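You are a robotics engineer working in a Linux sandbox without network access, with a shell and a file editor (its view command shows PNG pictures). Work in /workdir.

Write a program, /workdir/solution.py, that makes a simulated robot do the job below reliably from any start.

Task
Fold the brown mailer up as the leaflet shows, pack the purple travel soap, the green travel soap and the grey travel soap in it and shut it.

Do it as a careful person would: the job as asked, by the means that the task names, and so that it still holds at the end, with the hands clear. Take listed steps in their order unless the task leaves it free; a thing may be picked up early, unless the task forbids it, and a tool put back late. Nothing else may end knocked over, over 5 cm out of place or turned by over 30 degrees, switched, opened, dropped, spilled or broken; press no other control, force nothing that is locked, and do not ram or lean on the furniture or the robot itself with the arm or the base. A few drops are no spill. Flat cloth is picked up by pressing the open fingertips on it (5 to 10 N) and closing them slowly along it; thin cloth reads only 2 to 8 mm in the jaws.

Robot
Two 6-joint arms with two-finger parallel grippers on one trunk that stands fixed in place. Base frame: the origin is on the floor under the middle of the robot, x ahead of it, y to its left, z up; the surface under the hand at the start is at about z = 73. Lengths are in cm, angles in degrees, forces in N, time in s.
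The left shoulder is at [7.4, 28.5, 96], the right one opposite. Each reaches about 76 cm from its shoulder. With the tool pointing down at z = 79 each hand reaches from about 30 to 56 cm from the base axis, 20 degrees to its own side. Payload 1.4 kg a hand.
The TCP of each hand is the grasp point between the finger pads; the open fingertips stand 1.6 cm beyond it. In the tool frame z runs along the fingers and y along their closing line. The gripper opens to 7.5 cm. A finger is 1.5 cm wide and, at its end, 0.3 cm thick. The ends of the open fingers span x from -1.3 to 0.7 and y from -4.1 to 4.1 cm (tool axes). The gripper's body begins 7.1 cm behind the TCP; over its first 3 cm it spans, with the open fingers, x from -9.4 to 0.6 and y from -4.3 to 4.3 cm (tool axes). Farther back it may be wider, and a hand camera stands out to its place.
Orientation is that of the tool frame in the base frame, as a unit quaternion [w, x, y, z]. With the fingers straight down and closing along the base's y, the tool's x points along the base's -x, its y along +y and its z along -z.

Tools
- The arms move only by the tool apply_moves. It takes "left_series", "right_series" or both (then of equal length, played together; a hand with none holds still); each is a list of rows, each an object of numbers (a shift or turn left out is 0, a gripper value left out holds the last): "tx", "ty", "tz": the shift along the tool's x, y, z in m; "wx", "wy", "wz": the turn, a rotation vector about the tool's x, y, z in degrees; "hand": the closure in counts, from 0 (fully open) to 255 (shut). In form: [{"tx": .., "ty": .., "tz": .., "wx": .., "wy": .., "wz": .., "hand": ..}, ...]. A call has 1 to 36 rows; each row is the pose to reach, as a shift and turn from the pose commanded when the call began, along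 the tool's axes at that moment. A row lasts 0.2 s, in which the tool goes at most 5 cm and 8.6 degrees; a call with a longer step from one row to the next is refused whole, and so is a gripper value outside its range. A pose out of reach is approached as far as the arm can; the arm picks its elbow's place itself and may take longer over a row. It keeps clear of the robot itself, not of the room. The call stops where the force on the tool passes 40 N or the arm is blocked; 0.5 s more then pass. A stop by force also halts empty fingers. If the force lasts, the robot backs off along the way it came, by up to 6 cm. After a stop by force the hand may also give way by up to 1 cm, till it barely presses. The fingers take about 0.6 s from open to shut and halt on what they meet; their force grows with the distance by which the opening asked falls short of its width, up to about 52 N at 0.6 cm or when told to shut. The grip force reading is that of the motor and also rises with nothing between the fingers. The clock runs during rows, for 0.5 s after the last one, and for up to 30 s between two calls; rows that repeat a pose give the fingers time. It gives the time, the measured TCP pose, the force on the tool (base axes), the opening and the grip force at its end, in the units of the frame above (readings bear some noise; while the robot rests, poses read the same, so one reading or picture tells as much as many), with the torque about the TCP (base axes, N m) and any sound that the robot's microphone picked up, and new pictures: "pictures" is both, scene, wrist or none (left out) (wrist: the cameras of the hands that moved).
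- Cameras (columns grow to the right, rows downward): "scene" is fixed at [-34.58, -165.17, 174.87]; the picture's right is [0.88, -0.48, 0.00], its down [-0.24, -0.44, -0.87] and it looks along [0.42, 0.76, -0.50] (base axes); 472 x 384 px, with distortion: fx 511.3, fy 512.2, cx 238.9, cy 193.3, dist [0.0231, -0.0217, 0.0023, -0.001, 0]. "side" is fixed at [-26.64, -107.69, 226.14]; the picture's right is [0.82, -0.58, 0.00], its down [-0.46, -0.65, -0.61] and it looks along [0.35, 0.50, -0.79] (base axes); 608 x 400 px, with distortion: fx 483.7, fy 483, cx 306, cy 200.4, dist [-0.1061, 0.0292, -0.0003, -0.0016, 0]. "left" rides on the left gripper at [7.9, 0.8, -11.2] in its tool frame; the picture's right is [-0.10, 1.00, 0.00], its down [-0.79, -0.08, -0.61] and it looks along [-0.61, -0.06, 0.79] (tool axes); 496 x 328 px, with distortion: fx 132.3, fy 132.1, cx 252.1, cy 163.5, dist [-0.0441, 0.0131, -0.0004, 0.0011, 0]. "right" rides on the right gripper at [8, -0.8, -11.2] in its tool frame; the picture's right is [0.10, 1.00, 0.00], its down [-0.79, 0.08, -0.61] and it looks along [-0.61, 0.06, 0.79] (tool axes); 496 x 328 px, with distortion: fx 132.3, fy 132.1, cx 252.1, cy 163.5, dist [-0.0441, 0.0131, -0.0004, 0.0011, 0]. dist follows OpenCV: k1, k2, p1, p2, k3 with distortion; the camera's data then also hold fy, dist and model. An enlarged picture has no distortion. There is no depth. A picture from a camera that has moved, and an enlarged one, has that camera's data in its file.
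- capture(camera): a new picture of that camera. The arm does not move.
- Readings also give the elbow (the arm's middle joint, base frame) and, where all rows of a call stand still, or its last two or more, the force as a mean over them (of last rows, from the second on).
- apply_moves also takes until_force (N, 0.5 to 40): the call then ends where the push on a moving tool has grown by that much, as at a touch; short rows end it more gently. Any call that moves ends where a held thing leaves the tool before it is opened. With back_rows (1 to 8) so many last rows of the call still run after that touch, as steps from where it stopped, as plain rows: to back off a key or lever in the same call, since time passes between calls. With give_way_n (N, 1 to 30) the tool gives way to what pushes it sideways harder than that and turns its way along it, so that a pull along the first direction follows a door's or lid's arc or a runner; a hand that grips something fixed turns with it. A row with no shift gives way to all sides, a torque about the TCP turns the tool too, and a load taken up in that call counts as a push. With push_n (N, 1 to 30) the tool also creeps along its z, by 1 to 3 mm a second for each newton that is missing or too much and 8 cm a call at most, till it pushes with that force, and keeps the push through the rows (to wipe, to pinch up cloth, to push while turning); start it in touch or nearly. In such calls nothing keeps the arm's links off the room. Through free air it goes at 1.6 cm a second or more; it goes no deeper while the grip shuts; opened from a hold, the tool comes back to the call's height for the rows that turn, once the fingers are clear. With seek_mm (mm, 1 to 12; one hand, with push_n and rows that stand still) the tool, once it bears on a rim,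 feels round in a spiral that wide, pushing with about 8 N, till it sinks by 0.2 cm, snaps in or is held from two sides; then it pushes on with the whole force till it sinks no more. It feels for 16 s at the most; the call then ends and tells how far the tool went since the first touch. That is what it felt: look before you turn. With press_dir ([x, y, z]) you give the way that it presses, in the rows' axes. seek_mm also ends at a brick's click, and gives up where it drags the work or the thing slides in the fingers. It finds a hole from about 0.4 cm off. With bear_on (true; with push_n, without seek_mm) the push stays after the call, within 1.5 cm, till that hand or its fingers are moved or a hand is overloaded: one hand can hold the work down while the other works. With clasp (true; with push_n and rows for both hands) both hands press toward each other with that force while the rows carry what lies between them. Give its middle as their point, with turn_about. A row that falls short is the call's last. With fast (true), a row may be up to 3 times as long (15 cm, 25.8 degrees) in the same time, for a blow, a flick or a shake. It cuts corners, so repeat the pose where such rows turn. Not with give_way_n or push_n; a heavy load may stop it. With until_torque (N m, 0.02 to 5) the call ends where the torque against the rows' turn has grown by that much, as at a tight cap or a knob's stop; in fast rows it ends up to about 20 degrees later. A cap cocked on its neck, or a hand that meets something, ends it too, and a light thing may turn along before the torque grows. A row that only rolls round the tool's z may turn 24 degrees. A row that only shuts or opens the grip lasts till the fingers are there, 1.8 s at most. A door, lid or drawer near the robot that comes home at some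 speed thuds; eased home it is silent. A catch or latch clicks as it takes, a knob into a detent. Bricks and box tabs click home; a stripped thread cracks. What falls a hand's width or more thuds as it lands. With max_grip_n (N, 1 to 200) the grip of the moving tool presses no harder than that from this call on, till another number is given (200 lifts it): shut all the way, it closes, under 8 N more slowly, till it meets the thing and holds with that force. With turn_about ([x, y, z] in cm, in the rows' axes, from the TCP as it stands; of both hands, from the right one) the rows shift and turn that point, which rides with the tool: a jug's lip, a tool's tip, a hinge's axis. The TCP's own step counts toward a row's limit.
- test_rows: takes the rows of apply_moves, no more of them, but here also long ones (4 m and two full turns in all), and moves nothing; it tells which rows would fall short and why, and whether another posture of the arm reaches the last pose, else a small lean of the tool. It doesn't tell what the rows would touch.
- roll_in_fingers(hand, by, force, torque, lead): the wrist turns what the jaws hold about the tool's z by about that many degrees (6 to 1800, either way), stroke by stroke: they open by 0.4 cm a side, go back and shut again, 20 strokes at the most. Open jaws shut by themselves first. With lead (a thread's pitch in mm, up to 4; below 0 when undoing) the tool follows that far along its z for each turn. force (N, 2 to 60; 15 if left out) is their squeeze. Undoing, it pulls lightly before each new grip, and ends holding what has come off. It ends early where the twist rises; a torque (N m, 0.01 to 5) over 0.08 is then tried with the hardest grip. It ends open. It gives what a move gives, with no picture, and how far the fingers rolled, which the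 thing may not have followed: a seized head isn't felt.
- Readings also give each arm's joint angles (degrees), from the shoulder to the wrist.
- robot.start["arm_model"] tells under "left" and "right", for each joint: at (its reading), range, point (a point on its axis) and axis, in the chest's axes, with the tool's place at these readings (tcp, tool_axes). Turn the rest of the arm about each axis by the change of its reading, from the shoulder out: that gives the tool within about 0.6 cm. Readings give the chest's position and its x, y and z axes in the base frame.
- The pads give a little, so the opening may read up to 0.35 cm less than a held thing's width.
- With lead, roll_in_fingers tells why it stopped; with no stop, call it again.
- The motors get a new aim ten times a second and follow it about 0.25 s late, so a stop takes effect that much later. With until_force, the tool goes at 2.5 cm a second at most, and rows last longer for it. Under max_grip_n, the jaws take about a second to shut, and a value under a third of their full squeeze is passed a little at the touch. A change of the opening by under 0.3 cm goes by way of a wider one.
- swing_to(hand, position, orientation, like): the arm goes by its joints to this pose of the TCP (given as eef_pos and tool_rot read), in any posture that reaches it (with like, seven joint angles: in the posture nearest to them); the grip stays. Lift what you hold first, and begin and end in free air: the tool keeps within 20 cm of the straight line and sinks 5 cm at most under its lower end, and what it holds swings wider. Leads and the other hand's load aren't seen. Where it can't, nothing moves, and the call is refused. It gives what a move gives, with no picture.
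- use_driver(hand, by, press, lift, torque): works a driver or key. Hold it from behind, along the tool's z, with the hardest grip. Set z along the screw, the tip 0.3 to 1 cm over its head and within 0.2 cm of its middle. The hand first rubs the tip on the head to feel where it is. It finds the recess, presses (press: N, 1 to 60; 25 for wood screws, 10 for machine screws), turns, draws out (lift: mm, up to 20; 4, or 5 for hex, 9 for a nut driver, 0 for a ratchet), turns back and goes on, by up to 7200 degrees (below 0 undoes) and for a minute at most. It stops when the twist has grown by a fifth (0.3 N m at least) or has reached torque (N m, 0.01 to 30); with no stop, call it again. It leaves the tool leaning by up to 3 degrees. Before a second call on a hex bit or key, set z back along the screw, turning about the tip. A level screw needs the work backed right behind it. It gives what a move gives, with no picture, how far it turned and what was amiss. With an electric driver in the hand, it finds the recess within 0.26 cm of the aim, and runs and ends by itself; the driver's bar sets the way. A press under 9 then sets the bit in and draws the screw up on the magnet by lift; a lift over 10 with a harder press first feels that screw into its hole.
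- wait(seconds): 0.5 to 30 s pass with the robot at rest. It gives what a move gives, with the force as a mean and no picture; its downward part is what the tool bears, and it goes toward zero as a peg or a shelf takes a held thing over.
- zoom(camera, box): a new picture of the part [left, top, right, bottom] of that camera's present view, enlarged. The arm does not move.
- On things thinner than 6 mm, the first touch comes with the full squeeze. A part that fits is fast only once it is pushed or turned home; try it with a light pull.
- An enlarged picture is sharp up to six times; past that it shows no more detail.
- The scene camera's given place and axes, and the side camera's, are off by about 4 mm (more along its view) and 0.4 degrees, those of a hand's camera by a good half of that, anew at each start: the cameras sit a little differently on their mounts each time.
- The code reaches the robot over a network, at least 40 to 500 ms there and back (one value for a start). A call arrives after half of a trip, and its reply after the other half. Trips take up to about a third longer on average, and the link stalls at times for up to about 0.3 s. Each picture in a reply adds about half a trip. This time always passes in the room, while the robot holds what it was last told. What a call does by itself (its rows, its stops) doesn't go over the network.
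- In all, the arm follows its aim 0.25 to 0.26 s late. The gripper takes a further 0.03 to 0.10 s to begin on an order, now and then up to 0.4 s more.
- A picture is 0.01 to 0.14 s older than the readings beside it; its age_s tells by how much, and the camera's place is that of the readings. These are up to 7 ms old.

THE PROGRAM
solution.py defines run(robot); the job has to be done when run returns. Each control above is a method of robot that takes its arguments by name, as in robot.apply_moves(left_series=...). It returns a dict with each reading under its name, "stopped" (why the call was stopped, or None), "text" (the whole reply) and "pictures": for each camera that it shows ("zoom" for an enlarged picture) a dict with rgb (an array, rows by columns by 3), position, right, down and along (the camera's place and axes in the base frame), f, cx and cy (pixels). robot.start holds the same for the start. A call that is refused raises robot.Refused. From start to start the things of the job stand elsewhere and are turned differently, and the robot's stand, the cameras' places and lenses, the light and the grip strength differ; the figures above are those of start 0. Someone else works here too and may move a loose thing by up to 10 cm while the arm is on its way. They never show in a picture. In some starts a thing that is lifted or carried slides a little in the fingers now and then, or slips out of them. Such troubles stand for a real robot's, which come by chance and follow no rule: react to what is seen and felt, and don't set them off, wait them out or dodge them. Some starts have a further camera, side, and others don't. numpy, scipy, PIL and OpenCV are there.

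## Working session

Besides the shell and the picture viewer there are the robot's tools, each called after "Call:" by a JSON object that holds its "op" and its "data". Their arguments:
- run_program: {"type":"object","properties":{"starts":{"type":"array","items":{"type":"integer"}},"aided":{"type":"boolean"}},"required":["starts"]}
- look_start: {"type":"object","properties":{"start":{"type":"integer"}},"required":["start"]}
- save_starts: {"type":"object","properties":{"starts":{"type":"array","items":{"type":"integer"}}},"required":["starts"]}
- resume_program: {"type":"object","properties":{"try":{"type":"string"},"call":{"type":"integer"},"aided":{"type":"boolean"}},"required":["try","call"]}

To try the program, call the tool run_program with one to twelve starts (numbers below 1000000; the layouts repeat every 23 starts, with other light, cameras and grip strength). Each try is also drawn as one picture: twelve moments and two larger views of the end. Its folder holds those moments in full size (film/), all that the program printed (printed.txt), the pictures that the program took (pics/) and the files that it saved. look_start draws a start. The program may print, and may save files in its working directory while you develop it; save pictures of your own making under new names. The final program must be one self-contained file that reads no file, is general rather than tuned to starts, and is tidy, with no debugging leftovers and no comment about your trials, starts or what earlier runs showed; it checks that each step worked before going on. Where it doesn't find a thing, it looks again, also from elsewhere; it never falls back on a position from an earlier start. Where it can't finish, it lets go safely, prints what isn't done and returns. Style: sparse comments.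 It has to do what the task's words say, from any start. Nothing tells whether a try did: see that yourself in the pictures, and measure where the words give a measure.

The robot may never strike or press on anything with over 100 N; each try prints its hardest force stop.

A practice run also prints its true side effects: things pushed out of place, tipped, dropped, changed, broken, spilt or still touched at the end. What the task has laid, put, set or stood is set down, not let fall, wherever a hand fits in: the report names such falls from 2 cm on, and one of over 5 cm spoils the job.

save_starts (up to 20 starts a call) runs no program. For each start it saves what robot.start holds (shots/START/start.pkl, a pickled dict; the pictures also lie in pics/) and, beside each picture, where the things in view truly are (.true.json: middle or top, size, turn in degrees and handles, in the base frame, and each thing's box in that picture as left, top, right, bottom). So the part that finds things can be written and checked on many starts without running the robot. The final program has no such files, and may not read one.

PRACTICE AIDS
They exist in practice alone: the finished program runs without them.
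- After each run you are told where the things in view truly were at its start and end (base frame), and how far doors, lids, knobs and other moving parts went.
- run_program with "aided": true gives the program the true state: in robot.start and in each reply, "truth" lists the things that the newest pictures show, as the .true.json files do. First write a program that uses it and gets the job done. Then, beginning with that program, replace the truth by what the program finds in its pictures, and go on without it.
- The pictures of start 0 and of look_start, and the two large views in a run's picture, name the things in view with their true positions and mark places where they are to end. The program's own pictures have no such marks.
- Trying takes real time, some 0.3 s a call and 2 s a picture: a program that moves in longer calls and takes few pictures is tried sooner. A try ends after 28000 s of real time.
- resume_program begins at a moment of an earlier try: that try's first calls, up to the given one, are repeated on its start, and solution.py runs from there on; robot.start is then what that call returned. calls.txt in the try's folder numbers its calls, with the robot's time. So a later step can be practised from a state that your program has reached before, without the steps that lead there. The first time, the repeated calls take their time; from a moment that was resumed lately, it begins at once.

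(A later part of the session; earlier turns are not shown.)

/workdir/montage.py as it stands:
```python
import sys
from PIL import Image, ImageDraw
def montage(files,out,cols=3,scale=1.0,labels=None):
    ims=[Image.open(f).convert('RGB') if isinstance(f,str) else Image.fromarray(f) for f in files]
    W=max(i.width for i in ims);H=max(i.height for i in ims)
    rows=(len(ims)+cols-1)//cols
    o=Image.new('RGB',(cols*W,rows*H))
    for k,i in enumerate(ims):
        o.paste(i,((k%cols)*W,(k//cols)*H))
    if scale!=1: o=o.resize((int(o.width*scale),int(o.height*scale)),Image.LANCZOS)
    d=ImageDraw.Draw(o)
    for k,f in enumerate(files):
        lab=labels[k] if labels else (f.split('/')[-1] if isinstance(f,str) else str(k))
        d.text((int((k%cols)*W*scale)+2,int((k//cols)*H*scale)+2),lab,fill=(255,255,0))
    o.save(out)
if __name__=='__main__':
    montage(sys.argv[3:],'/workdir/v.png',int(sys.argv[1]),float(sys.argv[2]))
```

View /workdir/v.png

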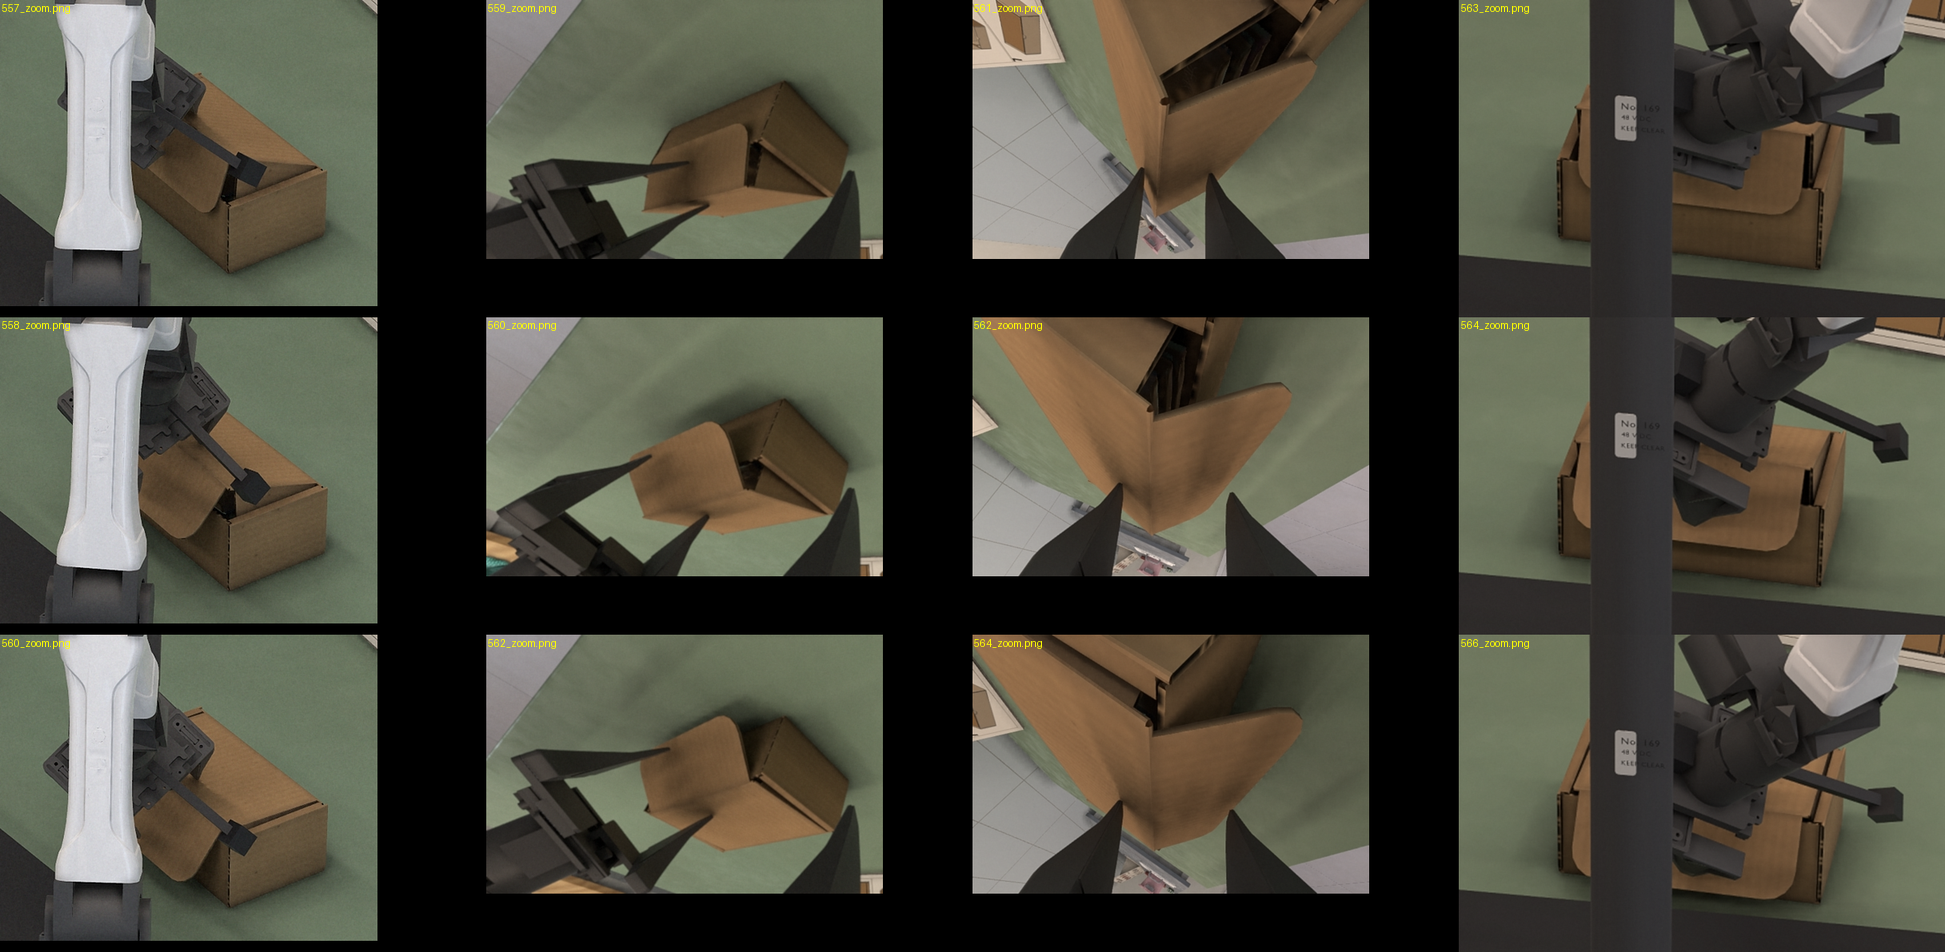

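Call:
{"op": "resume_program", "data": {"try": "120_start173", "call": 489, "aided": true}}

```text
start 173: the program ran to its end; ended at 870 s after 8 calls; force stops 0; side effects: none; picture: runs/125_start173/film.png
truly, at the start (base frame, cm): brown mailer middle [31.4, -3.3, 73.1], turned -85.0 degrees; travel soap middle [35.5, 29.4, 73.9], turned -77.0 degrees; brown mailer inside top [31.8, -3.3, 73.3], turned -85.0 degrees; travel soap middle [56.3, 36.0, 73.9], turned -108.0 degrees; travel soap middle [31.0, -41.8, 73.9], turned 31.0 degrees; brown mailer right outer wall middle [32.6, -17.3, 73.1], turned to -0.0 degrees (shut 90.0, open 0.0); brown mailer back wall middle [40.4, -2.5, 73.1], turned to -0.0 degrees (shut 90.0, open 0.0); brown mailer right back ear middle [41.3, -14.9, 73.1], turned to 0.0 degrees (shut 90.0, open 0.0); brown mailer front wall middle [22.4, -4.1, 73.1], turned to -0.0 degrees (shut 90.0, open 0.0); brown mailer right front ear middle [23.6, -16.4, 73.1], turned to -0.0 degrees (shut 90.0, open 0.0); brown mailer right wall top middle [32.9, -21.2, 73.1], turned to 0.0 degrees (shut 90.0, open 0.0); brown mailer right inner wall middle [33.3, -25.1, 73.1], turned to 0.0 degrees (shut 90.0, open 0.0); brown mailer left front ear middle [21.5, 8.3, 73.1], turned to -0.0 degrees (shut 90.0, open 0.0); brown mailer left outer wall middle [30.2, 10.6, 73.1], turned to -0.0 degrees (shut 90.0, open 0.0); brown mailer left wall top middle [29.9, 14.6, 73.1], turned to 0.0 degrees (shut 90.0, open 0.0); brown mailer left inner wall middle [29.6, 18.5, 73.1], turned to 0.0 degrees (shut 90.0, open 0.0)
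truly, at the end (base frame, cm): brown mailer middle [40.0, 0.8, 73.1], turned -92.0 degrees; travel soap middle [40.0, 0.5, 74.2], turned 88.0 degrees; brown mailer inside top [40.4, 0.8, 73.3], turned -92.0 degrees; travel soap middle [40.1, 0.2, 76.0], turned 88.0 degrees; travel soap middle [40.3, 1.1, 77.8], turned 87.0 degrees; brown mailer tuck flap middle [45.0, 0.6, 93.4], turned to 46.6 degrees (shut 90.0, open 0.0); brown mailer right lid wing middle [43.5, -9.3, 85.9], turned to 73.8 degrees (shut 90.0, open 0.0); brown mailer lid middle [46.5, 0.6, 85.6], turned to -3.2 degrees (shut 90.0, open 0.0); brown mailer right wall top middle [39.6, -9.2, 80.4], turned to 92.4 degrees (shut 90.0, open 0.0); brown mailer left lid wing middle [44.2, 9.7, 85.9], turned to 93.9 degrees (shut 90.0, open 0.0); brown mailer right inner wall middle [39.6, -8.8, 76.8], turned to 87.0 degrees (shut 90.0, open 0.0); brown mailer right outer wall middle [39.6, -9.5, 76.8], turned to 89.6 degrees (shut 90.0, open 0.0); brown mailer front wall middle [34.7, 1.0, 76.8], turned to 91.0 degrees (shut 90.0, open 0.0); brown mailer right back ear middle [42.9, -9.3, 76.8], turned to 89.5 degrees (shut 90.0, open 0.0); brown mailer back wall middle [45.7, 0.6, 76.8], turned to 86.3 degrees (shut 90.0, open 0.0); brown mailer left wall top middle [40.4, 10.8, 80.4], turned to 90.6 degrees (shut 90.0, open 0.0)
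truly, parts that move: brown mailer right outer wall turns from 90 (shut) to 0 (open) degrees: -0 at the start, -0 to 90.3 on the way, 89.6 at the end; brown mailer back wall turns from 90 (shut) to 0 (open) degrees: -0 at the start, -0.6 to 141.6 on the way, 86.3 at the end; brown mailer right back ear turns from 90 (shut) to 0 (open) degrees: 0 at the start, -13.4 to 146.6 on the way, 89.5 at the end; brown mailer front wall turns from 90 (shut) to 0 (open) degrees: -0 at the start, -0 to 143.8 on the way, 91 at the end; brown mailer right front ear turns from 90 (shut) to 0 (open) degrees: -0 at the start, -19.8 to 154.7 on the way, 89.5 at the end; brown mailer right wall top turns from 90 (shut) to 0 (open) degrees: 0 at the start, -0.1 to 99.2 on the way, 92.4 at the end; brown mailer right inner wall turns from 90 (shut) to 0 (open) degrees: 0 at the start, 0 to 110.9 on the way, 87 at the end; brown mailer left front ear turns from 90 (shut) to 0 (open) degrees: -0 at the start, -19.8 to 158.9 on the way, 89.5 at the end
[37.89, -3.77, 98.8] [-0.483, 0.711, -0.509, 0.051] 4.04 [0.9, 1.2, 0.1] 0.0 [33.42, 30.94, 92.48]
([40.0, 0.8, 73.1], -92.0, 0) {'tuck': 46.6, 'wingR': 73.8, 'lid': -3.2, 'topR': 92.4, 'wingL': 93.9, 'innerR': 87.0, 'outerR': 89.6, 'ear_fR': 89.5, 'front': 91.0, 'ear_bR': 89.5, 'back': 86.3, 'topL': 90.6, 'ear_fL': 89.5}
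```

Call:
{"op": "resume_program", "data": {"try": "120_start173", "call": 497, "aided": true}}

```text
start 173: the program ran to its end; ended at 884 s after 8 calls; force stops 0; side effects: parcel flap is still touched; picture: runs/126_start173/film.png
truly, at the start (base frame, cm): brown mailer middle [31.4, -3.3, 73.1], turned -85.0 degrees; travel soap middle [35.5, 29.4, 73.9], turned -77.0 degrees; brown mailer inside top [31.8, -3.3, 73.3], turned -85.0 degrees; travel soap middle [56.3, 36.0, 73.9], turned -108.0 degrees; travel soap middle [31.0, -41.8, 73.9], turned 31.0 degrees; brown mailer right outer wall middle [32.6, -17.3, 73.1], turned to -0.0 degrees (shut 90.0, open 0.0); brown mailer back wall middle [40.4, -2.5, 73.1], turned to -0.0 degrees (shut 90.0, open 0.0); brown mailer right back ear middle [41.3, -14.9, 73.1], turned to 0.0 degrees (shut 90.0, open 0.0); brown mailer front wall middle [22.4, -4.1, 73.1], turned to -0.0 degrees (shut 90.0, open 0.0); brown mailer right front ear middle [23.6, -16.4, 73.1], turned to -0.0 degrees (shut 90.0, open 0.0); brown mailer right wall top middle [32.9, -21.2, 73.1], turned to 0.0 degrees (shut 90.0, open 0.0); brown mailer right inner wall middle [33.3, -25.1, 73.1], turned to 0.0 degrees (shut 90.0, open 0.0); brown mailer left front ear middle [21.5, 8.3, 73.1], turned to -0.0 degrees (shut 90.0, open 0.0); brown mailer left outer wall middle [30.2, 10.6, 73.1], turned to -0.0 degrees (shut 90.0, open 0.0); brown mailer left wall top middle [29.9, 14.6, 73.1], turned to 0.0 degrees (shut 90.0, open 0.0); brown mailer left inner wall middle [29.6, 18.5, 73.1], turned to 0.0 degrees (shut 90.0, open 0.0)
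truly, at the end (base frame, cm): brown mailer middle [40.0, 0.8, 73.1], turned -92.0 degrees; travel soap middle [40.0, 0.5, 74.2], turned 88.0 degrees; travel soap middle [40.1, 0.2, 76.0], turned 88.0 degrees; travel soap middle [40.3, 1.1, 77.8], turned 87.0 degrees; brown mailer tuck flap middle [41.7, 0.8, 88.7], turned to 122.3 degrees (shut 90.0, open 0.0); brown mailer lid middle [45.0, 0.6, 85.6], turned to 9.4 degrees (shut 90.0, open 0.0); brown mailer right lid wing middle [42.0, -9.2, 85.2], turned to 73.9 degrees (shut 90.0, open 0.0); brown mailer left lid wing middle [42.7, 9.7, 85.2], turned to 93.9 degrees (shut 90.0, open 0.0); brown mailer back wall middle [45.5, 0.6, 76.8], turned to 88.2 degrees (shut 90.0, open 0.0); brown mailer right wall top middle [39.6, -9.2, 80.4], turned to 92.4 degrees (shut 90.0, open 0.0); brown mailer left wall top middle [40.4, 10.8, 80.4], turned to 90.5 degrees (shut 90.0, open 0.0); brown mailer front wall middle [34.7, 1.0, 76.8], turned to 91.0 degrees (shut 90.0, open 0.0); brown mailer right inner wall middle [39.6, -8.8, 76.8], turned to 87.0 degrees (shut 90.0, open 0.0); brown mailer right outer wall middle [39.6, -9.5, 76.8], turned to 89.6 degrees (shut 90.0, open 0.0); brown mailer left inner wall middle [40.4, 10.5, 76.9], turned to 88.9 degrees (shut 90.0, open 0.0); brown mailer left back ear middle [43.5, 10.7, 76.7], turned to 89.5 degrees (shut 90.0, open 0.0)
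truly, parts that move: brown mailer right outer wall turns from 90 (shut) to 0 (open) degrees: -0 at the start, -0 to 89.6 on the way, 89.6 at the end; brown mailer back wall turns from 90 (shut) to 0 (open) degrees: -0 at the start, -0 to 88.2 on the way, 88.2 at the end; brown mailer right back ear turns from 90 (shut) to 0 (open) degrees: 0 at the start, 0 to 89.5 on the way, 89.5 at the end; brown mailer front wall turns from 90 (shut) to 0 (open) degrees: -0 at the start, -0 to 91 on the way, 91 at the end; brown mailer right front ear turns from 90 (shut) to 0 (open) degrees: -0 at the start, -0 to -0 on the way, -0 at the end; brown mailer right wall top turns from 90 (shut) to 0 (open) degrees: 0 at the start, 0 to 92.4 on the way, 92.4 at the end; brown mailer right inner wall turns from 90 (shut) to 0 (open) degrees: 0 at the start, 0 to 87 on the way, 87 at the end; brown mailer left front ear turns from 90 (shut) to 0 (open) degrees: -0 at the start, -0 to -0 on the way, -0 at the end
[42.6, 0.19, 89.98] [-0.281, 0.682, -0.655, -0.163] 4.52 [-0.6, 0.4, 3.9] 0.1 [33.45, 30.97, 92.53]
([40.0, 0.8, 73.1], -92.0, 0) {'tuck': 122.2, 'lid': 10.2, 'wingR': 73.9, 'wingL': 93.9, 'back': 88.2, 'topR': 92.4, 'topL': 90.5, 'front': 91.0, 'innerR': 87.0, 'outerR': 89.6, 'innerL': 88.9, 'ear_bR': 89.5, 'outerL': 89.6}
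```

Call:
{"op": "resume_program", "data": {"try": "120_start173", "call": 499, "aided": true}}

```text
start 173: the program ran to its end; ended at 887 s after 8 calls; force stops 0; side effects: parcel lid is still touched; parcel flap is still touched; picture: runs/127_start173/film.png
truly, at the start (base frame, cm): brown mailer middle [31.4, -3.3, 73.1], turned -85.0 degrees; travel soap middle [35.5, 29.4, 73.9], turned -77.0 degrees; brown mailer inside top [31.8, -3.3, 73.3], turned -85.0 degrees; travel soap middle [56.3, 36.0, 73.9], turned -108.0 degrees; travel soap middle [31.0, -41.8, 73.9], turned 31.0 degrees; brown mailer right outer wall middle [32.6, -17.3, 73.1], turned to -0.0 degrees (shut 90.0, open 0.0); brown mailer back wall middle [40.4, -2.5, 73.1], turned to -0.0 degrees (shut 90.0, open 0.0); brown mailer right back ear middle [41.3, -14.9, 73.1], turned to 0.0 degrees (shut 90.0, open 0.0); brown mailer front wall middle [22.4, -4.1, 73.1], turned to -0.0 degrees (shut 90.0, open 0.0); brown mailer right front ear middle [23.6, -16.4, 73.1], turned to -0.0 degrees (shut 90.0, open 0.0); brown mailer right wall top middle [32.9, -21.2, 73.1], turned to 0.0 degrees (shut 90.0, open 0.0); brown mailer right inner wall middle [33.3, -25.1, 73.1], turned to 0.0 degrees (shut 90.0, open 0.0); brown mailer left front ear middle [21.5, 8.3, 73.1], turned to -0.0 degrees (shut 90.0, open 0.0); brown mailer left outer wall middle [30.2, 10.6, 73.1], turned to -0.0 degrees (shut 90.0, open 0.0); brown mailer left wall top middle [29.9, 14.6, 73.1], turned to 0.0 degrees (shut 90.0, open 0.0); brown mailer left inner wall middle [29.6, 18.5, 73.1], turned to 0.0 degrees (shut 90.0, open 0.0)
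truly, at the end (base frame, cm): brown mailer middle [40.0, 0.9, 73.3], turned -92.0 degrees; travel soap middle [40.0, 0.5, 74.3], turned 88.0 degrees; travel soap middle [40.0, 0.2, 76.1], turned 88.0 degrees; travel soap middle [40.1, 1.1, 77.9], turned 88.0 degrees; brown mailer tuck flap middle [40.1, 0.9, 87.6], turned to 133.0 degrees (shut 90.0, open 0.0); brown mailer lid middle [43.3, 0.7, 85.6], turned to 17.6 degrees (shut 90.0, open 0.0); brown mailer right lid wing middle [40.5, -9.1, 84.6], turned to 73.9 degrees (shut 90.0, open 0.0); brown mailer left lid wing middle [41.2, 9.8, 84.6], turned to 93.9 degrees (shut 90.0, open 0.0); brown mailer right wall top middle [39.5, -9.1, 80.5], turned to 93.5 degrees (shut 90.0, open 0.0); brown mailer back wall middle [45.3, 0.6, 77.0], turned to 91.1 degrees (shut 90.0, open 0.0); brown mailer front wall middle [34.6, 1.1, 76.8], turned to 91.0 degrees (shut 90.0, open 0.0); brown mailer left wall top middle [40.2, 10.9, 80.6], turned to 90.5 degrees (shut 90.0, open 0.0); brown mailer right inner wall middle [39.5, -8.8, 76.9], turned to 86.8 degrees (shut 90.0, open 0.0); brown mailer right outer wall middle [39.5, -9.5, 76.9], turned to 89.7 degrees (shut 90.0, open 0.0); brown mailer left inner wall middle [40.3, 10.5, 77.0], turned to 88.9 degrees (shut 90.0, open 0.0); brown mailer left outer wall middle [40.3, 11.2, 76.9], turned to 89.6 degrees (shut 90.0, open 0.0)
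truly, parts that move: brown mailer right outer wall turns from 90 (shut) to 0 (open) degrees: -0 at the start, -0 to 89.7 on the way, 89.7 at the end; brown mailer back wall turns from 90 (shut) to 0 (open) degrees: -0 at the start, -0 to 91.1 on the way, 91.1 at the end; brown mailer right back ear turns from 90 (shut) to 0 (open) degrees: 0 at the start, 0 to 0 on the way, 0 at the end; brown mailer front wall turns from 90 (shut) to 0 (open) degrees: -0 at the start, -0 to 91 on the way, 91 at the end; brown mailer right front ear turns from 90 (shut) to 0 (open) degrees: -0 at the start, -0 to 89.5 on the way, 89.5 at the end; brown mailer right wall top turns from 90 (shut) to 0 (open) degrees: 0 at the start, 0 to 93.5 on the way, 93.5 at the end; brown mailer right inner wall turns from 90 (shut) to 0 (open) degrees: 0 at the start, 0 to 87.1 on the way, 86.8 at the end; brown mailer left front ear turns from 90 (shut) to 0 (open) degrees: -0 at the start, -0 to -0 on the way, -0 at the end
[40.09, 0.87, 88.46] [-0.386, 0.693, -0.607, -0.058] 4.56 [3.9, -0.2, 5.7] 3.9 [33.45, 30.98, 92.54]
([40.0, 0.9, 73.3], -92.0, 1) {'tuck': 133.0, 'lid': 17.6, 'wingR': 73.9, 'wingL': 93.9, 'topR': 93.5, 'back': 91.1, 'front': 91.0, 'topL': 90.5, 'innerR': 86.8, 'outerR': 89.7, 'innerL': 88.9, 'outerL': 89.6, 'ear_fR': 89.5}
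```

Call:
{"op": "resume_program", "data": {"try": "120_start174", "call": 490, "aided": true}}

```text
start 174: the program ran to its end; ended at 858 s after 8 calls; force stops 0; side effects: none; picture: runs/128_start174/film.png
truly, at the start (base frame, cm): brown mailer middle [43.6, -9.1, 73.1], turned -125.0 degrees; travel soap middle [34.0, 43.9, 73.9], turned 54.0 degrees; brown mailer inside top [44.0, -9.3, 73.3], turned -125.0 degrees; travel soap middle [55.8, 27.7, 73.9], turned 133.0 degrees; travel soap middle [32.0, -37.5, 73.9], turned -107.0 degrees; brown mailer right front ear middle [29.2, -14.1, 73.2], turned to 0.0 degrees (shut 90.0, open 0.0); brown mailer left front ear middle [43.5, 6.1, 73.2], turned to 0.0 degrees (shut 90.0, open 0.0); brown mailer right outer wall middle [35.6, -20.6, 73.1], turned to 0.0 degrees (shut 90.0, open 0.0); brown mailer right wall top middle [33.3, -23.8, 73.1], turned to 0.0 degrees (shut 90.0, open 0.0); brown mailer front wall middle [36.3, -3.9, 73.1], turned to -0.0 degrees (shut 90.0, open 0.0); brown mailer right inner wall middle [31.0, -27.0, 73.1], turned to 0.0 degrees (shut 90.0, open 0.0); brown mailer right back ear middle [43.8, -24.4, 73.1], turned to 0.0 degrees (shut 90.0, open 0.0); brown mailer left inner wall middle [56.2, 8.8, 73.2], turned to 0.0 degrees (shut 90.0, open 0.0); brown mailer left outer wall middle [51.7, 2.3, 73.2], turned to 0.0 degrees (shut 90.0, open 0.0); brown mailer back wall middle [51.0, -14.3, 73.1], turned to 0.0 degrees (shut 90.0, open 0.0); brown mailer right lid wing middle [51.4, -29.1, 73.1], turned to 0.0 degrees (shut 90.0, open 0.0)
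truly, at the end (base frame, cm): brown mailer middle [40.5, 0.8, 73.1], turned -92.0 degrees; travel soap middle [40.4, 0.7, 74.2], turned -92.0 degrees; brown mailer inside top [40.9, 0.8, 73.3], turned -92.0 degrees; travel soap middle [40.5, 0.5, 76.0], turned 90.0 degrees; travel soap middle [40.7, 0.3, 77.8], turned 89.0 degrees; brown mailer tuck flap middle [47.0, 0.7, 93.3], turned to 48.9 degrees (shut 90.0, open 0.0); brown mailer right lid wing middle [44.9, -8.5, 86.1], turned to 89.5 degrees (shut 90.0, open 0.0); brown mailer lid middle [47.8, 0.6, 85.5], turned to -7.3 degrees (shut 90.0, open 0.0); brown mailer right wall top middle [40.2, -9.2, 80.4], turned to 92.0 degrees (shut 90.0, open 0.0); brown mailer left lid wing middle [45.4, 9.6, 86.1], turned to 95.7 degrees (shut 90.0, open 0.0); brown mailer right inner wall middle [40.2, -8.8, 76.8], turned to 87.4 degrees (shut 90.0, open 0.0); brown mailer right outer wall middle [40.2, -9.5, 76.8], turned to 89.6 degrees (shut 90.0, open 0.0); brown mailer right back ear middle [43.6, -9.3, 76.9], turned to 89.5 degrees (shut 90.0, open 0.0); brown mailer right front ear middle [37.3, -9.1, 76.6], turned to 89.5 degrees (shut 90.0, open 0.0); brown mailer back wall middle [46.3, 0.7, 76.8], turned to 84.5 degrees (shut 90.0, open 0.0); brown mailer front wall middle [35.2, 1.0, 76.8], turned to 91.0 degrees (shut 90.0, open 0.0)
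truly, parts that move: brown mailer right front ear turns from 90 (shut) to 0 (open) degrees: 0 at the start, -14.4 to 156.2 on the way, 89.5 at the end; brown mailer left front ear turns from 90 (shut) to 0 (open) degrees: 0 at the start, -14.4 to 160.6 on the way, 89.5 at the end; brown mailer right outer wall turns from 90 (shut) to 0 (open) degrees: 0 at the start, 0 to 90.3 on the way, 89.6 at the end; brown mailer right wall top turns from 90 (shut) to 0 (open) degrees: 0 at the start, 0 to 99.4 on the way, 92 at the end; brown mailer front wall turns from 90 (shut) to 0 (open) degrees: -0 at the start, -0 to 142.1 on the way, 91 at the end; brown mailer right inner wall turns from 90 (shut) to 0 (open) degrees: 0 at the start, 0 to 110.7 on the way, 87.4 at the end; brown mailer right back ear turns from 90 (shut) to 0 (open) degrees: 0 at the start, -8.6 to 147.2 on the way, 89.5 at the end; brown mailer left inner wall turns from 90 (shut) to 0 (open) degrees: 0 at the start, 0 to 119.3 on the way, 89.5 at the end
[40.38, -3.53, 100.0] [-0.476, 0.687, -0.549, 0.007] 3.96 [0.7, 0.2, -0.6] 0.1 [33.48, 30.97, 92.64]
([40.5, 0.8, 73.1], -92.0, 0) {'tuck': 48.9, 'wingR': 89.5, 'lid': -7.3, 'topR': 92.0, 'wingL': 95.7, 'innerR': 87.4, 'outerR': 89.6, 'ear_bR': 89.5, 'ear_fR': 89.5, 'back': 84.5, 'front': 91.0, 'topL': 89.9}
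```

```bash
cd /workdir && cp good_119.py solution.py && cat src/d_sight.py && sed -n 1,110p src/f_fold.py
```

```text
from c_shape import *

# Ranges of log(red / green), log(blue / green) and log(green), each less that of the table.
COLOURS = {
    'table': [(-0.1, 0.08), (-0.12, 0.09), (-0.9, 0.4)],
    'card': [(0.17, 0.6), (-0.4, 0.03), (-1.5, 0.6)],
    'purple': [(0.17, 0.9), (0.22, 0.9), (-1.2, 0.7)],
    'green': [(-0.12, 0.1), (-0.03, 0.2), (0.14, 1)],
    'grey': [(-0.03, 0.18), (0.12, 0.35), (-0.6, 0.9)],
}


def build_edges(step=0.6):
    points, outward, owner = [], [], []
    for i, (_, _, _, outline) in enumerate(PANELS.values()):
        for a, b in zip(outline, np.roll(outline, -1, 0)):
            count = max(1, int(np.linalg.norm(b - a) / step))
            for s in (np.arange(count) + 0.5) / count:
                points.append([*(a + s * (b - a)), CARD / 2])
                outward.append(unit([(b - a)[1], (a - b)[0], 0]))
                owner.append(i)
    return np.array(points), np.array(outward), np.array(owner)


def build_lineage():
    carried = np.zeros((len(PANELS), len(HINGES)))
    for i, name in enumerate(PANELS):
        while name != 'base':
            carried[i, HINGES.index(name)] = 1
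            name = PANELS[name][0]
    return carried


def build_patches(step=2.4):
    xy = np.mgrid[-24:24.1:step, -11.4:30:step].reshape(2, -1).T
    owner, which = np.nonzero([inside(p[3], xy, -0.2) for p in PANELS.values()])
    return np.pad(xy[which], ((0, 0), (0, 1))), owner


def spread(frames, points, owner):
    """Where points of the flat blank lie, with its panels at these frames."""
    return np.einsum('nij,nj->ni', frames[owner, :3, :3], points) + frames[owner, :3, 3]


EDGE_POINTS, EDGE_OUTWARD, EDGE_OWNER = build_edges()
PATCHES = build_patches()
LINEAGE = build_lineage()
CUT = distance([p[3] for p in PANELS.values()], EDGE_POINTS + 0.05 * EDGE_OUTWARD) > 0


def likeness(kind, colours):
    """From 0 to 1: how like that kind of thing the colours are."""
    low, high = np.array(COLOURS[kind], float).T[..., None]
    return np.clip(0.5 + np.min(np.minimum(colours - low, high - colours) / [[0.05], [0.05], [0.12]], 0), 0, 1)


def small_pose(x):
    return pose(x[3:6], cv2.Rodrigues(np.radians(x[:3]))[0])


def twist(point, axis):
    return np.radians(np.r_[axis, cross(point, axis)])


def frame_twists(T):
    """The twists of a degree about, and a centimetre along, each axis of the frame."""
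    return np.column_stack([twist(T[:3, 3], a) for a in T[:3, :3].T] + [np.r_[0, 0, 0, a] for a in T[:3, :3].T])


def first_hit(eye, points, frames):
    """For the ray through each point: how far on it meets card (1 = at the point), and on which panel."""
    depth, which = np.full(len(points), np.inf), np.full(len(points), -1)
    for i, (frame, (_, _, _, outline)) in enumerate(zip(frames, PANELS.values())):
        back = inv(frame)
        o = apply(back, eye)
        d = apply(back, points) - o
        t = (CARD / 2 - o[2]) / np.where(abs(d[:, 2]) < 1e-9, 1e-9, d[:, 2])
        hit = (t > 0) & (t < depth) & inside(outline, o[:2] + t[:, None] * d[:, :2], 0.12)
        depth[hit], which[hit] = t[hit], i
    return depth, which


class View:
    """One picture, with the camera's pose as far as it is known."""

    def __init__(self, name, picture, reading, spheres, tint=None):
        self.name, self.picture, self.reading, self.spheres = name, picture, reading, spheres
        self.jitter = np.zeros(6)
        u, _, v = np.linalg.svd(np.column_stack([picture[k] for k in ('right', 'down', 'along')]))
        self.pose = self.given = pose(picture['position'], u @ v)
        r, g, b = np.log(gaussian_filter(picture['rgb'].astype(np.float32), (0.7, 0.7, 0)) + 3).transpose(2, 0, 1)
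        self.size = np.array(g.shape[::-1])
        self.colours = np.array([r - g, b - g, g])
        self.tint = self.table_tint() if tint is None else tint
        self.colours -= self.tint[:, None, None]
        self.brown = (self.colours[0] - 0.5 * self.colours[1]) / 0.38

    def table_tint(self):
        """The table's colour in this camera. All colours are then reckoned from it."""
        points = np.mgrid[20:80, -60:60, TABLE:TABLE + 1].reshape(3, -1).T
        colours = self.colours_at(points[self.clear(points)])
        green = (colours[0] < 0.08) & (colours[1] < -0.09)
        return np.median(colours[:, green], axis=1) if green.sum() > 50 else np.array([-0.09, -0.22, 4.85])

    def colours_at(self, points):
        uv = self.project(points)
        return np.array([self.sample(c, uv) for c in self.colours])

    def project(self, points):
        c = self.picture
        d = apply(inv(self.pose), points)
        z = np.maximum(d[..., 2], 0.3 * np.linalg.norm(d, axis=-1))
        x, y = d[..., 0] / z, d[..., 1] / z
        k1, k2, p1, p2, k3 = c.get('dist', np.zeros(5))
        r = x * x + y * y
        g = 1 + k1 * r + k2 * r * r + k3 * r ** 3
        return np.stack([c['cx'] + c['f'] * (x * g + 2 * p1 * x * y + p2 * (r + 2 * x * x)),
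                         c['cy'] + c.get('fy', c['f']) * (y * g + p1 * (r + 2 * y * y) + 2 * p2 * x * y)], -1)

    def shows(self, points, border=3):
        uv = self.project(points)
        d = apply(inv(self.pose), points)
        return np.all((uv > border) & (uv < self.size - 1 - border), -1) & (d[..., 2] > 0.3 * np.linalg.norm(d, axis=-1))

    def sample(self, image, uv):
        return map_coordinates(image, [uv[..., 1], uv[..., 0]], order=1, mode='nearest')

    def clear(self, points):
        """Which of the points are in the picture and not behind the robot."""
        eye = self.pose[:3, 3]
        c = self.spheres[:, :3] - eye
        keep = np.linalg.norm(c, axis=1) > self.spheres[:, 3] + 3.5
        c, r = c[keep].astype(np.float32), self.spheres[keep, 3] + 0.25
        shown = self.shows(points)
        ray = points[shown] - eye
        span = np.linalg.norm(ray, axis=1)[:, None]
        along = (ray / span).astype(np.float32) @ c.T
        behind = np.any((along > np.sqrt(np.sum(c * c, 1) - r * r).astype(np.float32)) & (along < span), 1)
        t = (np.array(SHELF)[:, None] - eye) / np.where(ray == 0, 1e-9, ray)
        shown[shown] = ~behind & (t.min(0).max(1).clip(0) > t.max(0).min(1).clip(None, 1))
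        return shown

    def edges(self, frames, which=slice(None)):
        """The mailer's edges that this view should show."""
        eye, owner = self.pose[:3, 3], EDGE_OWNER[which]
        F = frames[owner]
        X = spread(frames, EDGE_POINTS[which], owner)
        out = np.einsum('nij,nj->ni', F[:, :3, :3], EDGE_OUTWARD[which])
        face = F[:, :3, 2]
        span = np.linalg.norm(X - eye, axis=1)
        across = np.cross(np.cross(face, out), X - eye)
        across /= np.linalg.norm(across, axis=1)[:, None]
        across *= np.where(np.sum(across * out, 1) < 0, -1, 1)[:, None]
        depth, _ = first_hit(eye, X - 0.05 * out, frames)
        keep = self.clear(X) & ((1 - depth) * span < 0.45)
        X, face, across, owner, out = X[keep], face[keep], across[keep], owner[keep], out[keep]
        X = X + face * (CARD / 2 * np.clip(np.sum(face * across, 1) * 4, -1, 1))[:, None]
        free = np.all([first_hit(eye, X + d * across, frames)[1] < 0 for d in (0.3, 0.7)], 0)
        uv = self.project(X)
        tangent = self.project(X + 0.05 * np.cross(face, out)) - uv
        normal = tangent[:, ::-1] * [1, -1] / np.linalg.norm(tangent, axis=1)[:, None].clip(1e-9)
        scale = np.sum((self.project(X + 0.05 * across) - uv) * normal, 1) / 0.05
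        return dict(X=X, across=across, owner=owner, free=free, uv=uv, step=normal * scale[:, None], pixel=1 / abs(scale))

    def contrast(self, e):
        """How well the picture bears these edges out, by its changes of light and colour across them."""
        pitch = np.maximum(0.07, 0.8 * e['pixel'])[:, None]
        across = (np.arange(-7, 5) * pitch)[..., None] * e['step'][:, None]
        side = e['step'][:, ::-1] * [1, -1]
        uv = e['uv'][:, None, None] + across[:, :, None] + np.array([-0.3, 0, 0.3])[:, None] * side[:, None, None]
        light, brown = (self.sample(image, uv).mean(2) for image in (self.colours[2], self.brown))
        change = (abs(light[:, 3:] - light[:, :-3]) + 0.3 * abs(brown[:, 3:] - brown[:, :-3])).max(1)
        card = brown[:, :4].max(1) > 0.65
        return 0.6 * np.sum((np.clip(change / 0.1, 0, 2) * card - 1) * np.minimum(1, 0.12 / e['pixel']))

    def match(self, e, reach):
        """How far across each edge the picture shows it (cm), and how clearly."""
        reach = np.maximum(reach, 2.5 * e['pixel'])
        pitch = np.maximum(reach / 24, 0.6 * e['pixel'])
        s = np.arange(-30, 31) * pitch[:, None]
        uv = e['uv'][:, None] + s[..., None] * e['step'][:, None]
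        brown, lit = self.sample(self.brown, uv), self.sample(self.colours[2], uv[:, 12:]) > -0.75
        score = (brown[:, 4:-8] - brown[:, 8:-4]) * (brown[:, :-12] > 0.65) * (brown[:, 12:] < brown[:, :-12] - 0.5)
        score *= e['free'][:, None] * lit
        s = s[:, 6:-6]
        best = np.argmax(np.minimum(score, 0.6) * (1.2 - (s / reach[:, None]) ** 2).clip(0), 1)[:, None]
        near = score * (abs(np.arange(s.shape[1]) - best) <= 4)
        peak = near.max(1)
        weight = (near - 0.5 * peak[:, None]).clip(0) + 1e-12
        return np.sum(weight * s, 1) / weight.sum(1), (peak > 0.16) * 1.0


class Sight:
    """Keeps the mailer's pose, its fold angles and the errors of arms and cameras, and fits them to pictures."""

    def __init__(self, arms):
        self.arms = arms
        arm = [2.5, 2.5, 2, 2.5, 2.5, 3] + [0.6] * 6 + [0.5] * 6 + [0.25] * 6
        self.slots = {'left': slice(0, 24), 'right': slice(24, 48), 'scene': slice(48, 54), 'side': slice(54, 60)}
        self.errors = np.zeros(60)
        self.cover = np.diag(np.square(arm * 2 + [0.4, 0.4, 0.4, 0.4, 0.4, 0.8] * 2))
        self.local = {side: np.zeros(6) for side in SIDES}
        self.box = np.eye(4)
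        self.angles = dict(FLAT)

    def true(self, side, reading):
        arm = self.arms[side]
        return arm.bent(reading, arm.error_terms(reading) @ self.errors[self.slots[side]][:18] + self.local[side])

    def aim(self, side, T):
        reading = T
        for _ in range(3):
            reading = reading @ inv(self.true(side, reading)) @ T
        return reading

    def frames(self, box=None, angles=None):
        return (self.box if box is None else box) @ np.array(list(panel_frames(angles or self.angles).values()))

    def place(self, view, errors=None, jitter=None):
        """Sets the view's pose; gives its twists for the lasting errors and for the passing ones."""
        x = (self.errors if errors is None else errors)[self.slots[view.name]]
        jitter = view.jitter if jitter is None else jitter
        if view.reading is None:
            view.pose = view.given @ small_pose(x + 0.1 * jitter)
            return frame_twists(view.pose), 0.1 * frame_twists(view.pose)
        arm = self.arms[view.name]
        terms = arm.error_terms(view.reading)
        view.pose = arm.bent(view.reading, terms @ x[:18] + jitter) @ inv(view.reading) @ view.given @ small_pose(x[18:])
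        joints = np.column_stack([twist(*s) for s in arm.screws(view.reading)])
        return np.hstack([joints @ terms, frame_twists(view.pose)]), joints

    def fit(self, views, slide, doubts, box=None):
        """Fits the edges in the views. slide: doubt of the box's place (cm); doubts: of the folds (degrees)."""
        box0, angles0 = (self.box if box is None else box), self.angles
        size = 79 + 6 * len(views)
        prior = np.diag(1 / np.r_[np.ones(60), slide * 4, slide, slide, [doubts.get(h, 1.0) for h in HINGES],
                                  [0.3] * 6 * len(views)] ** 2)
        prior[:60, :60] = np.linalg.inv(self.cover)
        u, cover, doubt = np.zeros(size), np.linalg.inv(prior), np.linalg.inv(prior)
        for shrink in (1, 0.7, 0.5, 0.3, 0.2, 0.1, 0.05, 0, 0):
            box = box0 @ small_pose(np.r_[0, 0, u[60:63], 0])
            angles = {h: angles0[h] + d for h, d in zip(HINGES, u[63:79])}
            frames = self.frames(box, angles)
            hinges = np.column_stack([twist(apply(F, p), F[:3, :3] @ cross(o, UP))
                                      for F, (_, p, o, _) in zip(frames[1:], list(PANELS.values())[1:])])
            parts = []
            for i, view in enumerate(views):
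                lasting, passing = self.place(view, self.errors + u[:60], u[79 + 6 * i:85 + 6 * i])
                e = view.edges(frames)
                w = np.hstack([np.cross(e['X'], e['across']), e['across']])
                J = np.zeros((len(w), size))
                J[:, self.slots[view.name]] = -w @ lasting
                J[:, 79 + 6 * i:85 + 6 * i] = -w @ passing
                J[:, 60:63] = w @ frame_twists(box)[:, 2:5]
                J[:, 63:79] = w @ hinges * LINEAGE[e['owner']]
                reach = 0.3 + 2.2 * np.sqrt(np.sum(J @ (shrink ** 2 * doubt + cover * (shrink < 1)) * J, 1)).clip(0, 2)
                offset, clear = view.match(e, reach)
                parts.append((J, offset, clear, reach, 0.1 + e['pixel'], e['free']))
            J, offset, clear, reach, noise, free = map(np.concatenate, zip(*parts))
            step = np.zeros(size)
            for soft in (0.6, 0.35, 0.25):
                weight = clear / noise ** 2 / (1 + ((offset - J @ step) / (soft * reach)) ** 2) ** 2
                cover = np.linalg.inv(prior + J.T * weight @ J)
                step = cover @ (J.T @ (weight * offset) - prior @ u)
            u += step
        good = (clear > 0) & (abs(offset - J @ step) < 0.06 + noise * 0.6)
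        return SimpleNamespace(
            box=box0 @ small_pose(np.r_[0, 0, u[60:63], 0]), angles={h: angles0[h] + d for h, d in zip(HINGES, u[63:79])},
            errors=self.errors + u[:60], cover=cover[:60, :60], jitters=list(zip(views, u[79:].reshape(-1, 6))),
            good=int(good.sum()), share=good[free].mean() if free.any() else 0.0)

    def scan(self, views, fit, hinge):
        """The angle of this fold, from all that it can have, whose edges the views show best."""
        moved = LINEAGE[EDGE_OWNER, HINGES.index(hinge)] * CUT > 0
        tries = np.r_[fit.angles[hinge], -45:(125 if hinge.startswith(('ear', 'wing', 'tuck', 'inner')) else 95):3]
        score = [sum(view.contrast(view.edges(frames, moved)) for view in views)
                 for frames in (self.frames(fit.box, {**fit.angles, hinge: angle}) for angle in tries)]
        score = score - np.minimum(abs(tries - tries[0]) / 3, 5)
        return tries[score.argmax()]

    def search(self, views):
        """The mailer's rough pose anywhere on the table, from where the views show card."""
        shape = spread(self.frames(np.eye(4)), *PATCHES)
        low, step = np.array([-15, -70, TABLE]), np.array([1.25, 1.25, 3])
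        cells = np.array([90, 113, round(shape[:, 2].max() / 3) + 1])
        points = low + step * np.indices(cells).reshape(3, -1).T
        votes = np.zeros(len(points))
        for view in views:
            self.place(view)
            seen = view.clear(points)
            votes[seen] += 2 * likeness('card', view.colours_at(points[seen])) - 1
        votes = gaussian_filter(votes.reshape(cells), (1, 1, 0))
        places = np.mgrid[20:62:1.25, -36:36:1.25, TABLE:TABLE + 1].reshape(3, -1).T
        found = []
        for yaw in range(0, 360, 6):
            index = np.round((places[:, None] + shape @ rot(UP, yaw).T - low) / step).astype(int).clip(0, cells - 1)
            score = votes[tuple(index.T)].mean(0)
            found.append((score.max(), yaw, *places[score.argmax()]))
        _, yaw, *place = max(found)
        return pose(place, rot(UP, yaw))

    def accept(self, fit):
        self.box, self.angles, self.errors = fit.box, fit.angles, fit.errors
        self.cover = fit.cover + 1e-4 * np.eye(60)
        for view, jitter in fit.jitters:
            view.jitter = self.local[view.name] = jitter
            self.place(view)
from e_slide import *

SIDE_OF = {1: 'right', -1: 'left'}
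LETTER = {1: 'R', -1: 'L'}
PALM = np.array([0.6, 0, -7.1])


def on_wall(k, angle, x, r, off):
    """A point of the front (k = -1) or back wall: r from its crease, off outside its middle plane."""
    c, s = np.cos(np.radians(angle)), np.sin(np.radians(angle))
    return np.array([x, k * (5.4 + r * c + off * s), CARD / 2 + r * s - off * c])


class Folder(Mover):
    """The single folds. Poses are written for the box's right side; k = -1 mirrors them."""

    def tool(self, k, point, z, x, tip=TIP):
        m = np.array([k, 1, 1])
        return self.sight.box @ tip_at(m * point, axes(m * z, m * x), tip)

    def push(self, k, force):
        return self.sight.box[:3, :3] @ (np.array([k, 1, 1]) * force)

    def pry_pose(self, x, lean, height):
        R = rot([1, 0, 0], 2.2)
        return self.tool(1, [x, -5.55, height], R @ [-lean, 0, -1], R @ [1, 0, 0], [0.55, -3.85, 1.5])

    def pry(self, x, lean, rise):
        """One fingertip pins the front crease; the other grips the wall's edge and lifts it a little, by friction."""
        arm, axis, out = self.arms['right'], -self.sight.box[:3, 0], -self.sight.box[:3, 1]

        def tip(which=1.0):
            return np.array([0.55, -which * (self.width('right') / 2 + 0.1), 1.5])

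        def bear(T, which, force=20):
            return arm.within(arm.pressing(T, tip(which), -force * UP))

        def state(tag):
            self.note(tag, self.tip_in_box('right', tip()).round(2), self.tip_in_box('right', tip(-1)).round(2), self.width('right'))

        self.travel('right', self.pry_pose(x, lean, 2.5 + self.sight.angles['front'] / 9), OPEN)
        box = self.sight.box
        self.look(0.7, {'front': 3}, SIDES)
        if gap(box, self.sight.box)[0] > 2.5:
            raise Trouble('the blank has been moved')
        self.settle('right', self.pry_pose(x, lean, 1.3))
        low = bear(self.sight.aim('right', self.pry_pose(x, lean, 0.1)), 0.3)
        self.move('right', [pose(-UP) @ self.command['right'], low], speed=0.7)
        for left in (2, 1, 0):
            for _ in range(2):
                self.move('right', [bear(self.reading('right'), 0.3)])
            self.jaws('right', 5.0, grip=11)
            state('shut')
            short = OPEN - self.width('right')
            if not (left and 0.5 < short < 1.8):
                break
            T = self.reading('right')
            raised, step = turn(apply(T, tip(-1)), axis, -4) @ T, pose(-out * short / 2)
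            self.move('right', [bear(raised, -1, 14), bear(step @ raised, -1, 14)], [5.0, OPEN], speed=0.8)
            self.move('right', [bear(step @ T, 0.3)], speed=0.8)
        T, width = self.reading('right'), self.width('right')
        self.move('right', [bear(turn(apply(T, tip()), axis, a) @ T, 1) for a in np.linspace(0, rise, 7)])
        self.brace = 'right', self.where('right'), -20 * UP, tip()
        state('rolled')
        self.mark('rolled')
        return width - 0.5 < self.width('right') > 5.5

    def lift_front(self, rise):
        """The left hand slides a finger under the pried edge and bends the wall half up."""
        attitude, opening = (92, 22, 90), 5.0
        tip = TIP - [0, np.sign(facing(-1, *attitude)[2, 1]) * (opening / 2 + 0.15), 0]
        x, lean = max(((x, lean) for lean in (0.6, 0.45, 0.3, 0.17) for x in (5, 2.7)),
                      key=lambda option: self.elbow_room('right', self.pry_pose(*option, 2.5)))
        self.travel('left', self.spot(-1, [8.5, -16.5, 1.5], attitude, tip), opening)
        if self.pry(x, lean, rise):
            self.lead(-1, [[8.5, y, z] for y, z in ((-15.5, 0.3), (-14.5, 0.15), (-10.6, 0.15))], attitude,
                      [0 * UP, -2 * UP, [0, 1, -1.5]], 0.8, tip)
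            self.mark('under', 'left', tip)
            self.jaws('right', OPEN)
            self.bend('left', self.wall_stage(-1, -1, 8.5, {0: attitude}, 5.7, tip), np.linspace(14, 68, 5), 3, tip)
            self.lead(-1, [[8.5, -16, 3]], attitude, tip=tip)
            self.sight.angles['front'] = 35
        self.move('right', [self.aim('right', self.pry_pose(x, lean, 0.3))], OPEN, 2.5)
        self.move('right', [self.aim('right', self.pry_pose(x, lean, height)) for height in (3, 7)], speed=2.5)

    def spot(self, k, point, attitude, tip=TIP):
        return self.sight.box @ tip_at(np.array([k, 1, 1]) * point, facing(k, *attitude), tip)

    def lead(self, k, path, attitude, force=(0, 0, 0), speed=1.2, tip=TIP):
        """Leads the fingertips through points of the box's frame."""
        side = SIDE_OF[k]
        attitude, force = np.broadcast_to(attitude, (len(path), 3)), np.broadcast_to(force, (len(path), 3))
        return self.move(side, [self.aim(side, self.spot(k, p, a, tip), self.push(k, f), tip) for p, a, f in zip(path, attitude, force)],
                         speed=speed)

    def hold(self, k, spot, attitude, force, height=1.0):
        point = np.array([*spot, CARD])
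        back = -slant(*attitude[:2])
        self.travel(SIDE_OF[k], self.spot(k, point + height * UP + 3 * back, attitude), 0)
        self.lead(k, [point + height * UP], attitude)
        self.lead(k, [point - 0.2 * UP, point], attitude, [0 * UP, -force * UP], 0.5)
        self.held = k, point, attitude
        self.brace = SIDE_OF[k], self.spot(k, point, attitude), -force * UP, TIP

    def unhold(self):
        k, point, attitude = self.held
        self.lead(k, [point, point + UP - 5 * slant(*attitude[:2])], attitude)

    def press(self, side, stages, speed=1.2, openings=None, tip=TIP):
        """Leads one hand through poses at which it exerts forces, while the holding hand bears against them."""
```

```bash
cd /workdir && A=runs/120_start173/pics; python3 montage.py 6 0.62 $A/46[456]_zoom.png $A/47[345]_zoom.png $A/48[89]_zoom.png $A/490_zoom.png $A/49[789]_zoom.png $A/51[345]_zoom.png $A/52[234]_zoom.png $A/53[89]_zoom.png $A/540_zoom.png; cat $A/538_zoom.json
```

```text
{"position": [23.54, 37.97, 99.0], "right": [0.5441, 0.8347, -0.0853], "down": [0.4106, -0.1763, 0.8946], "along": [0.7317, -0.5218, -0.4386], "f": 377.6, "cx": 439.5, "cy": 185.7, "age_s": 0.02}
```

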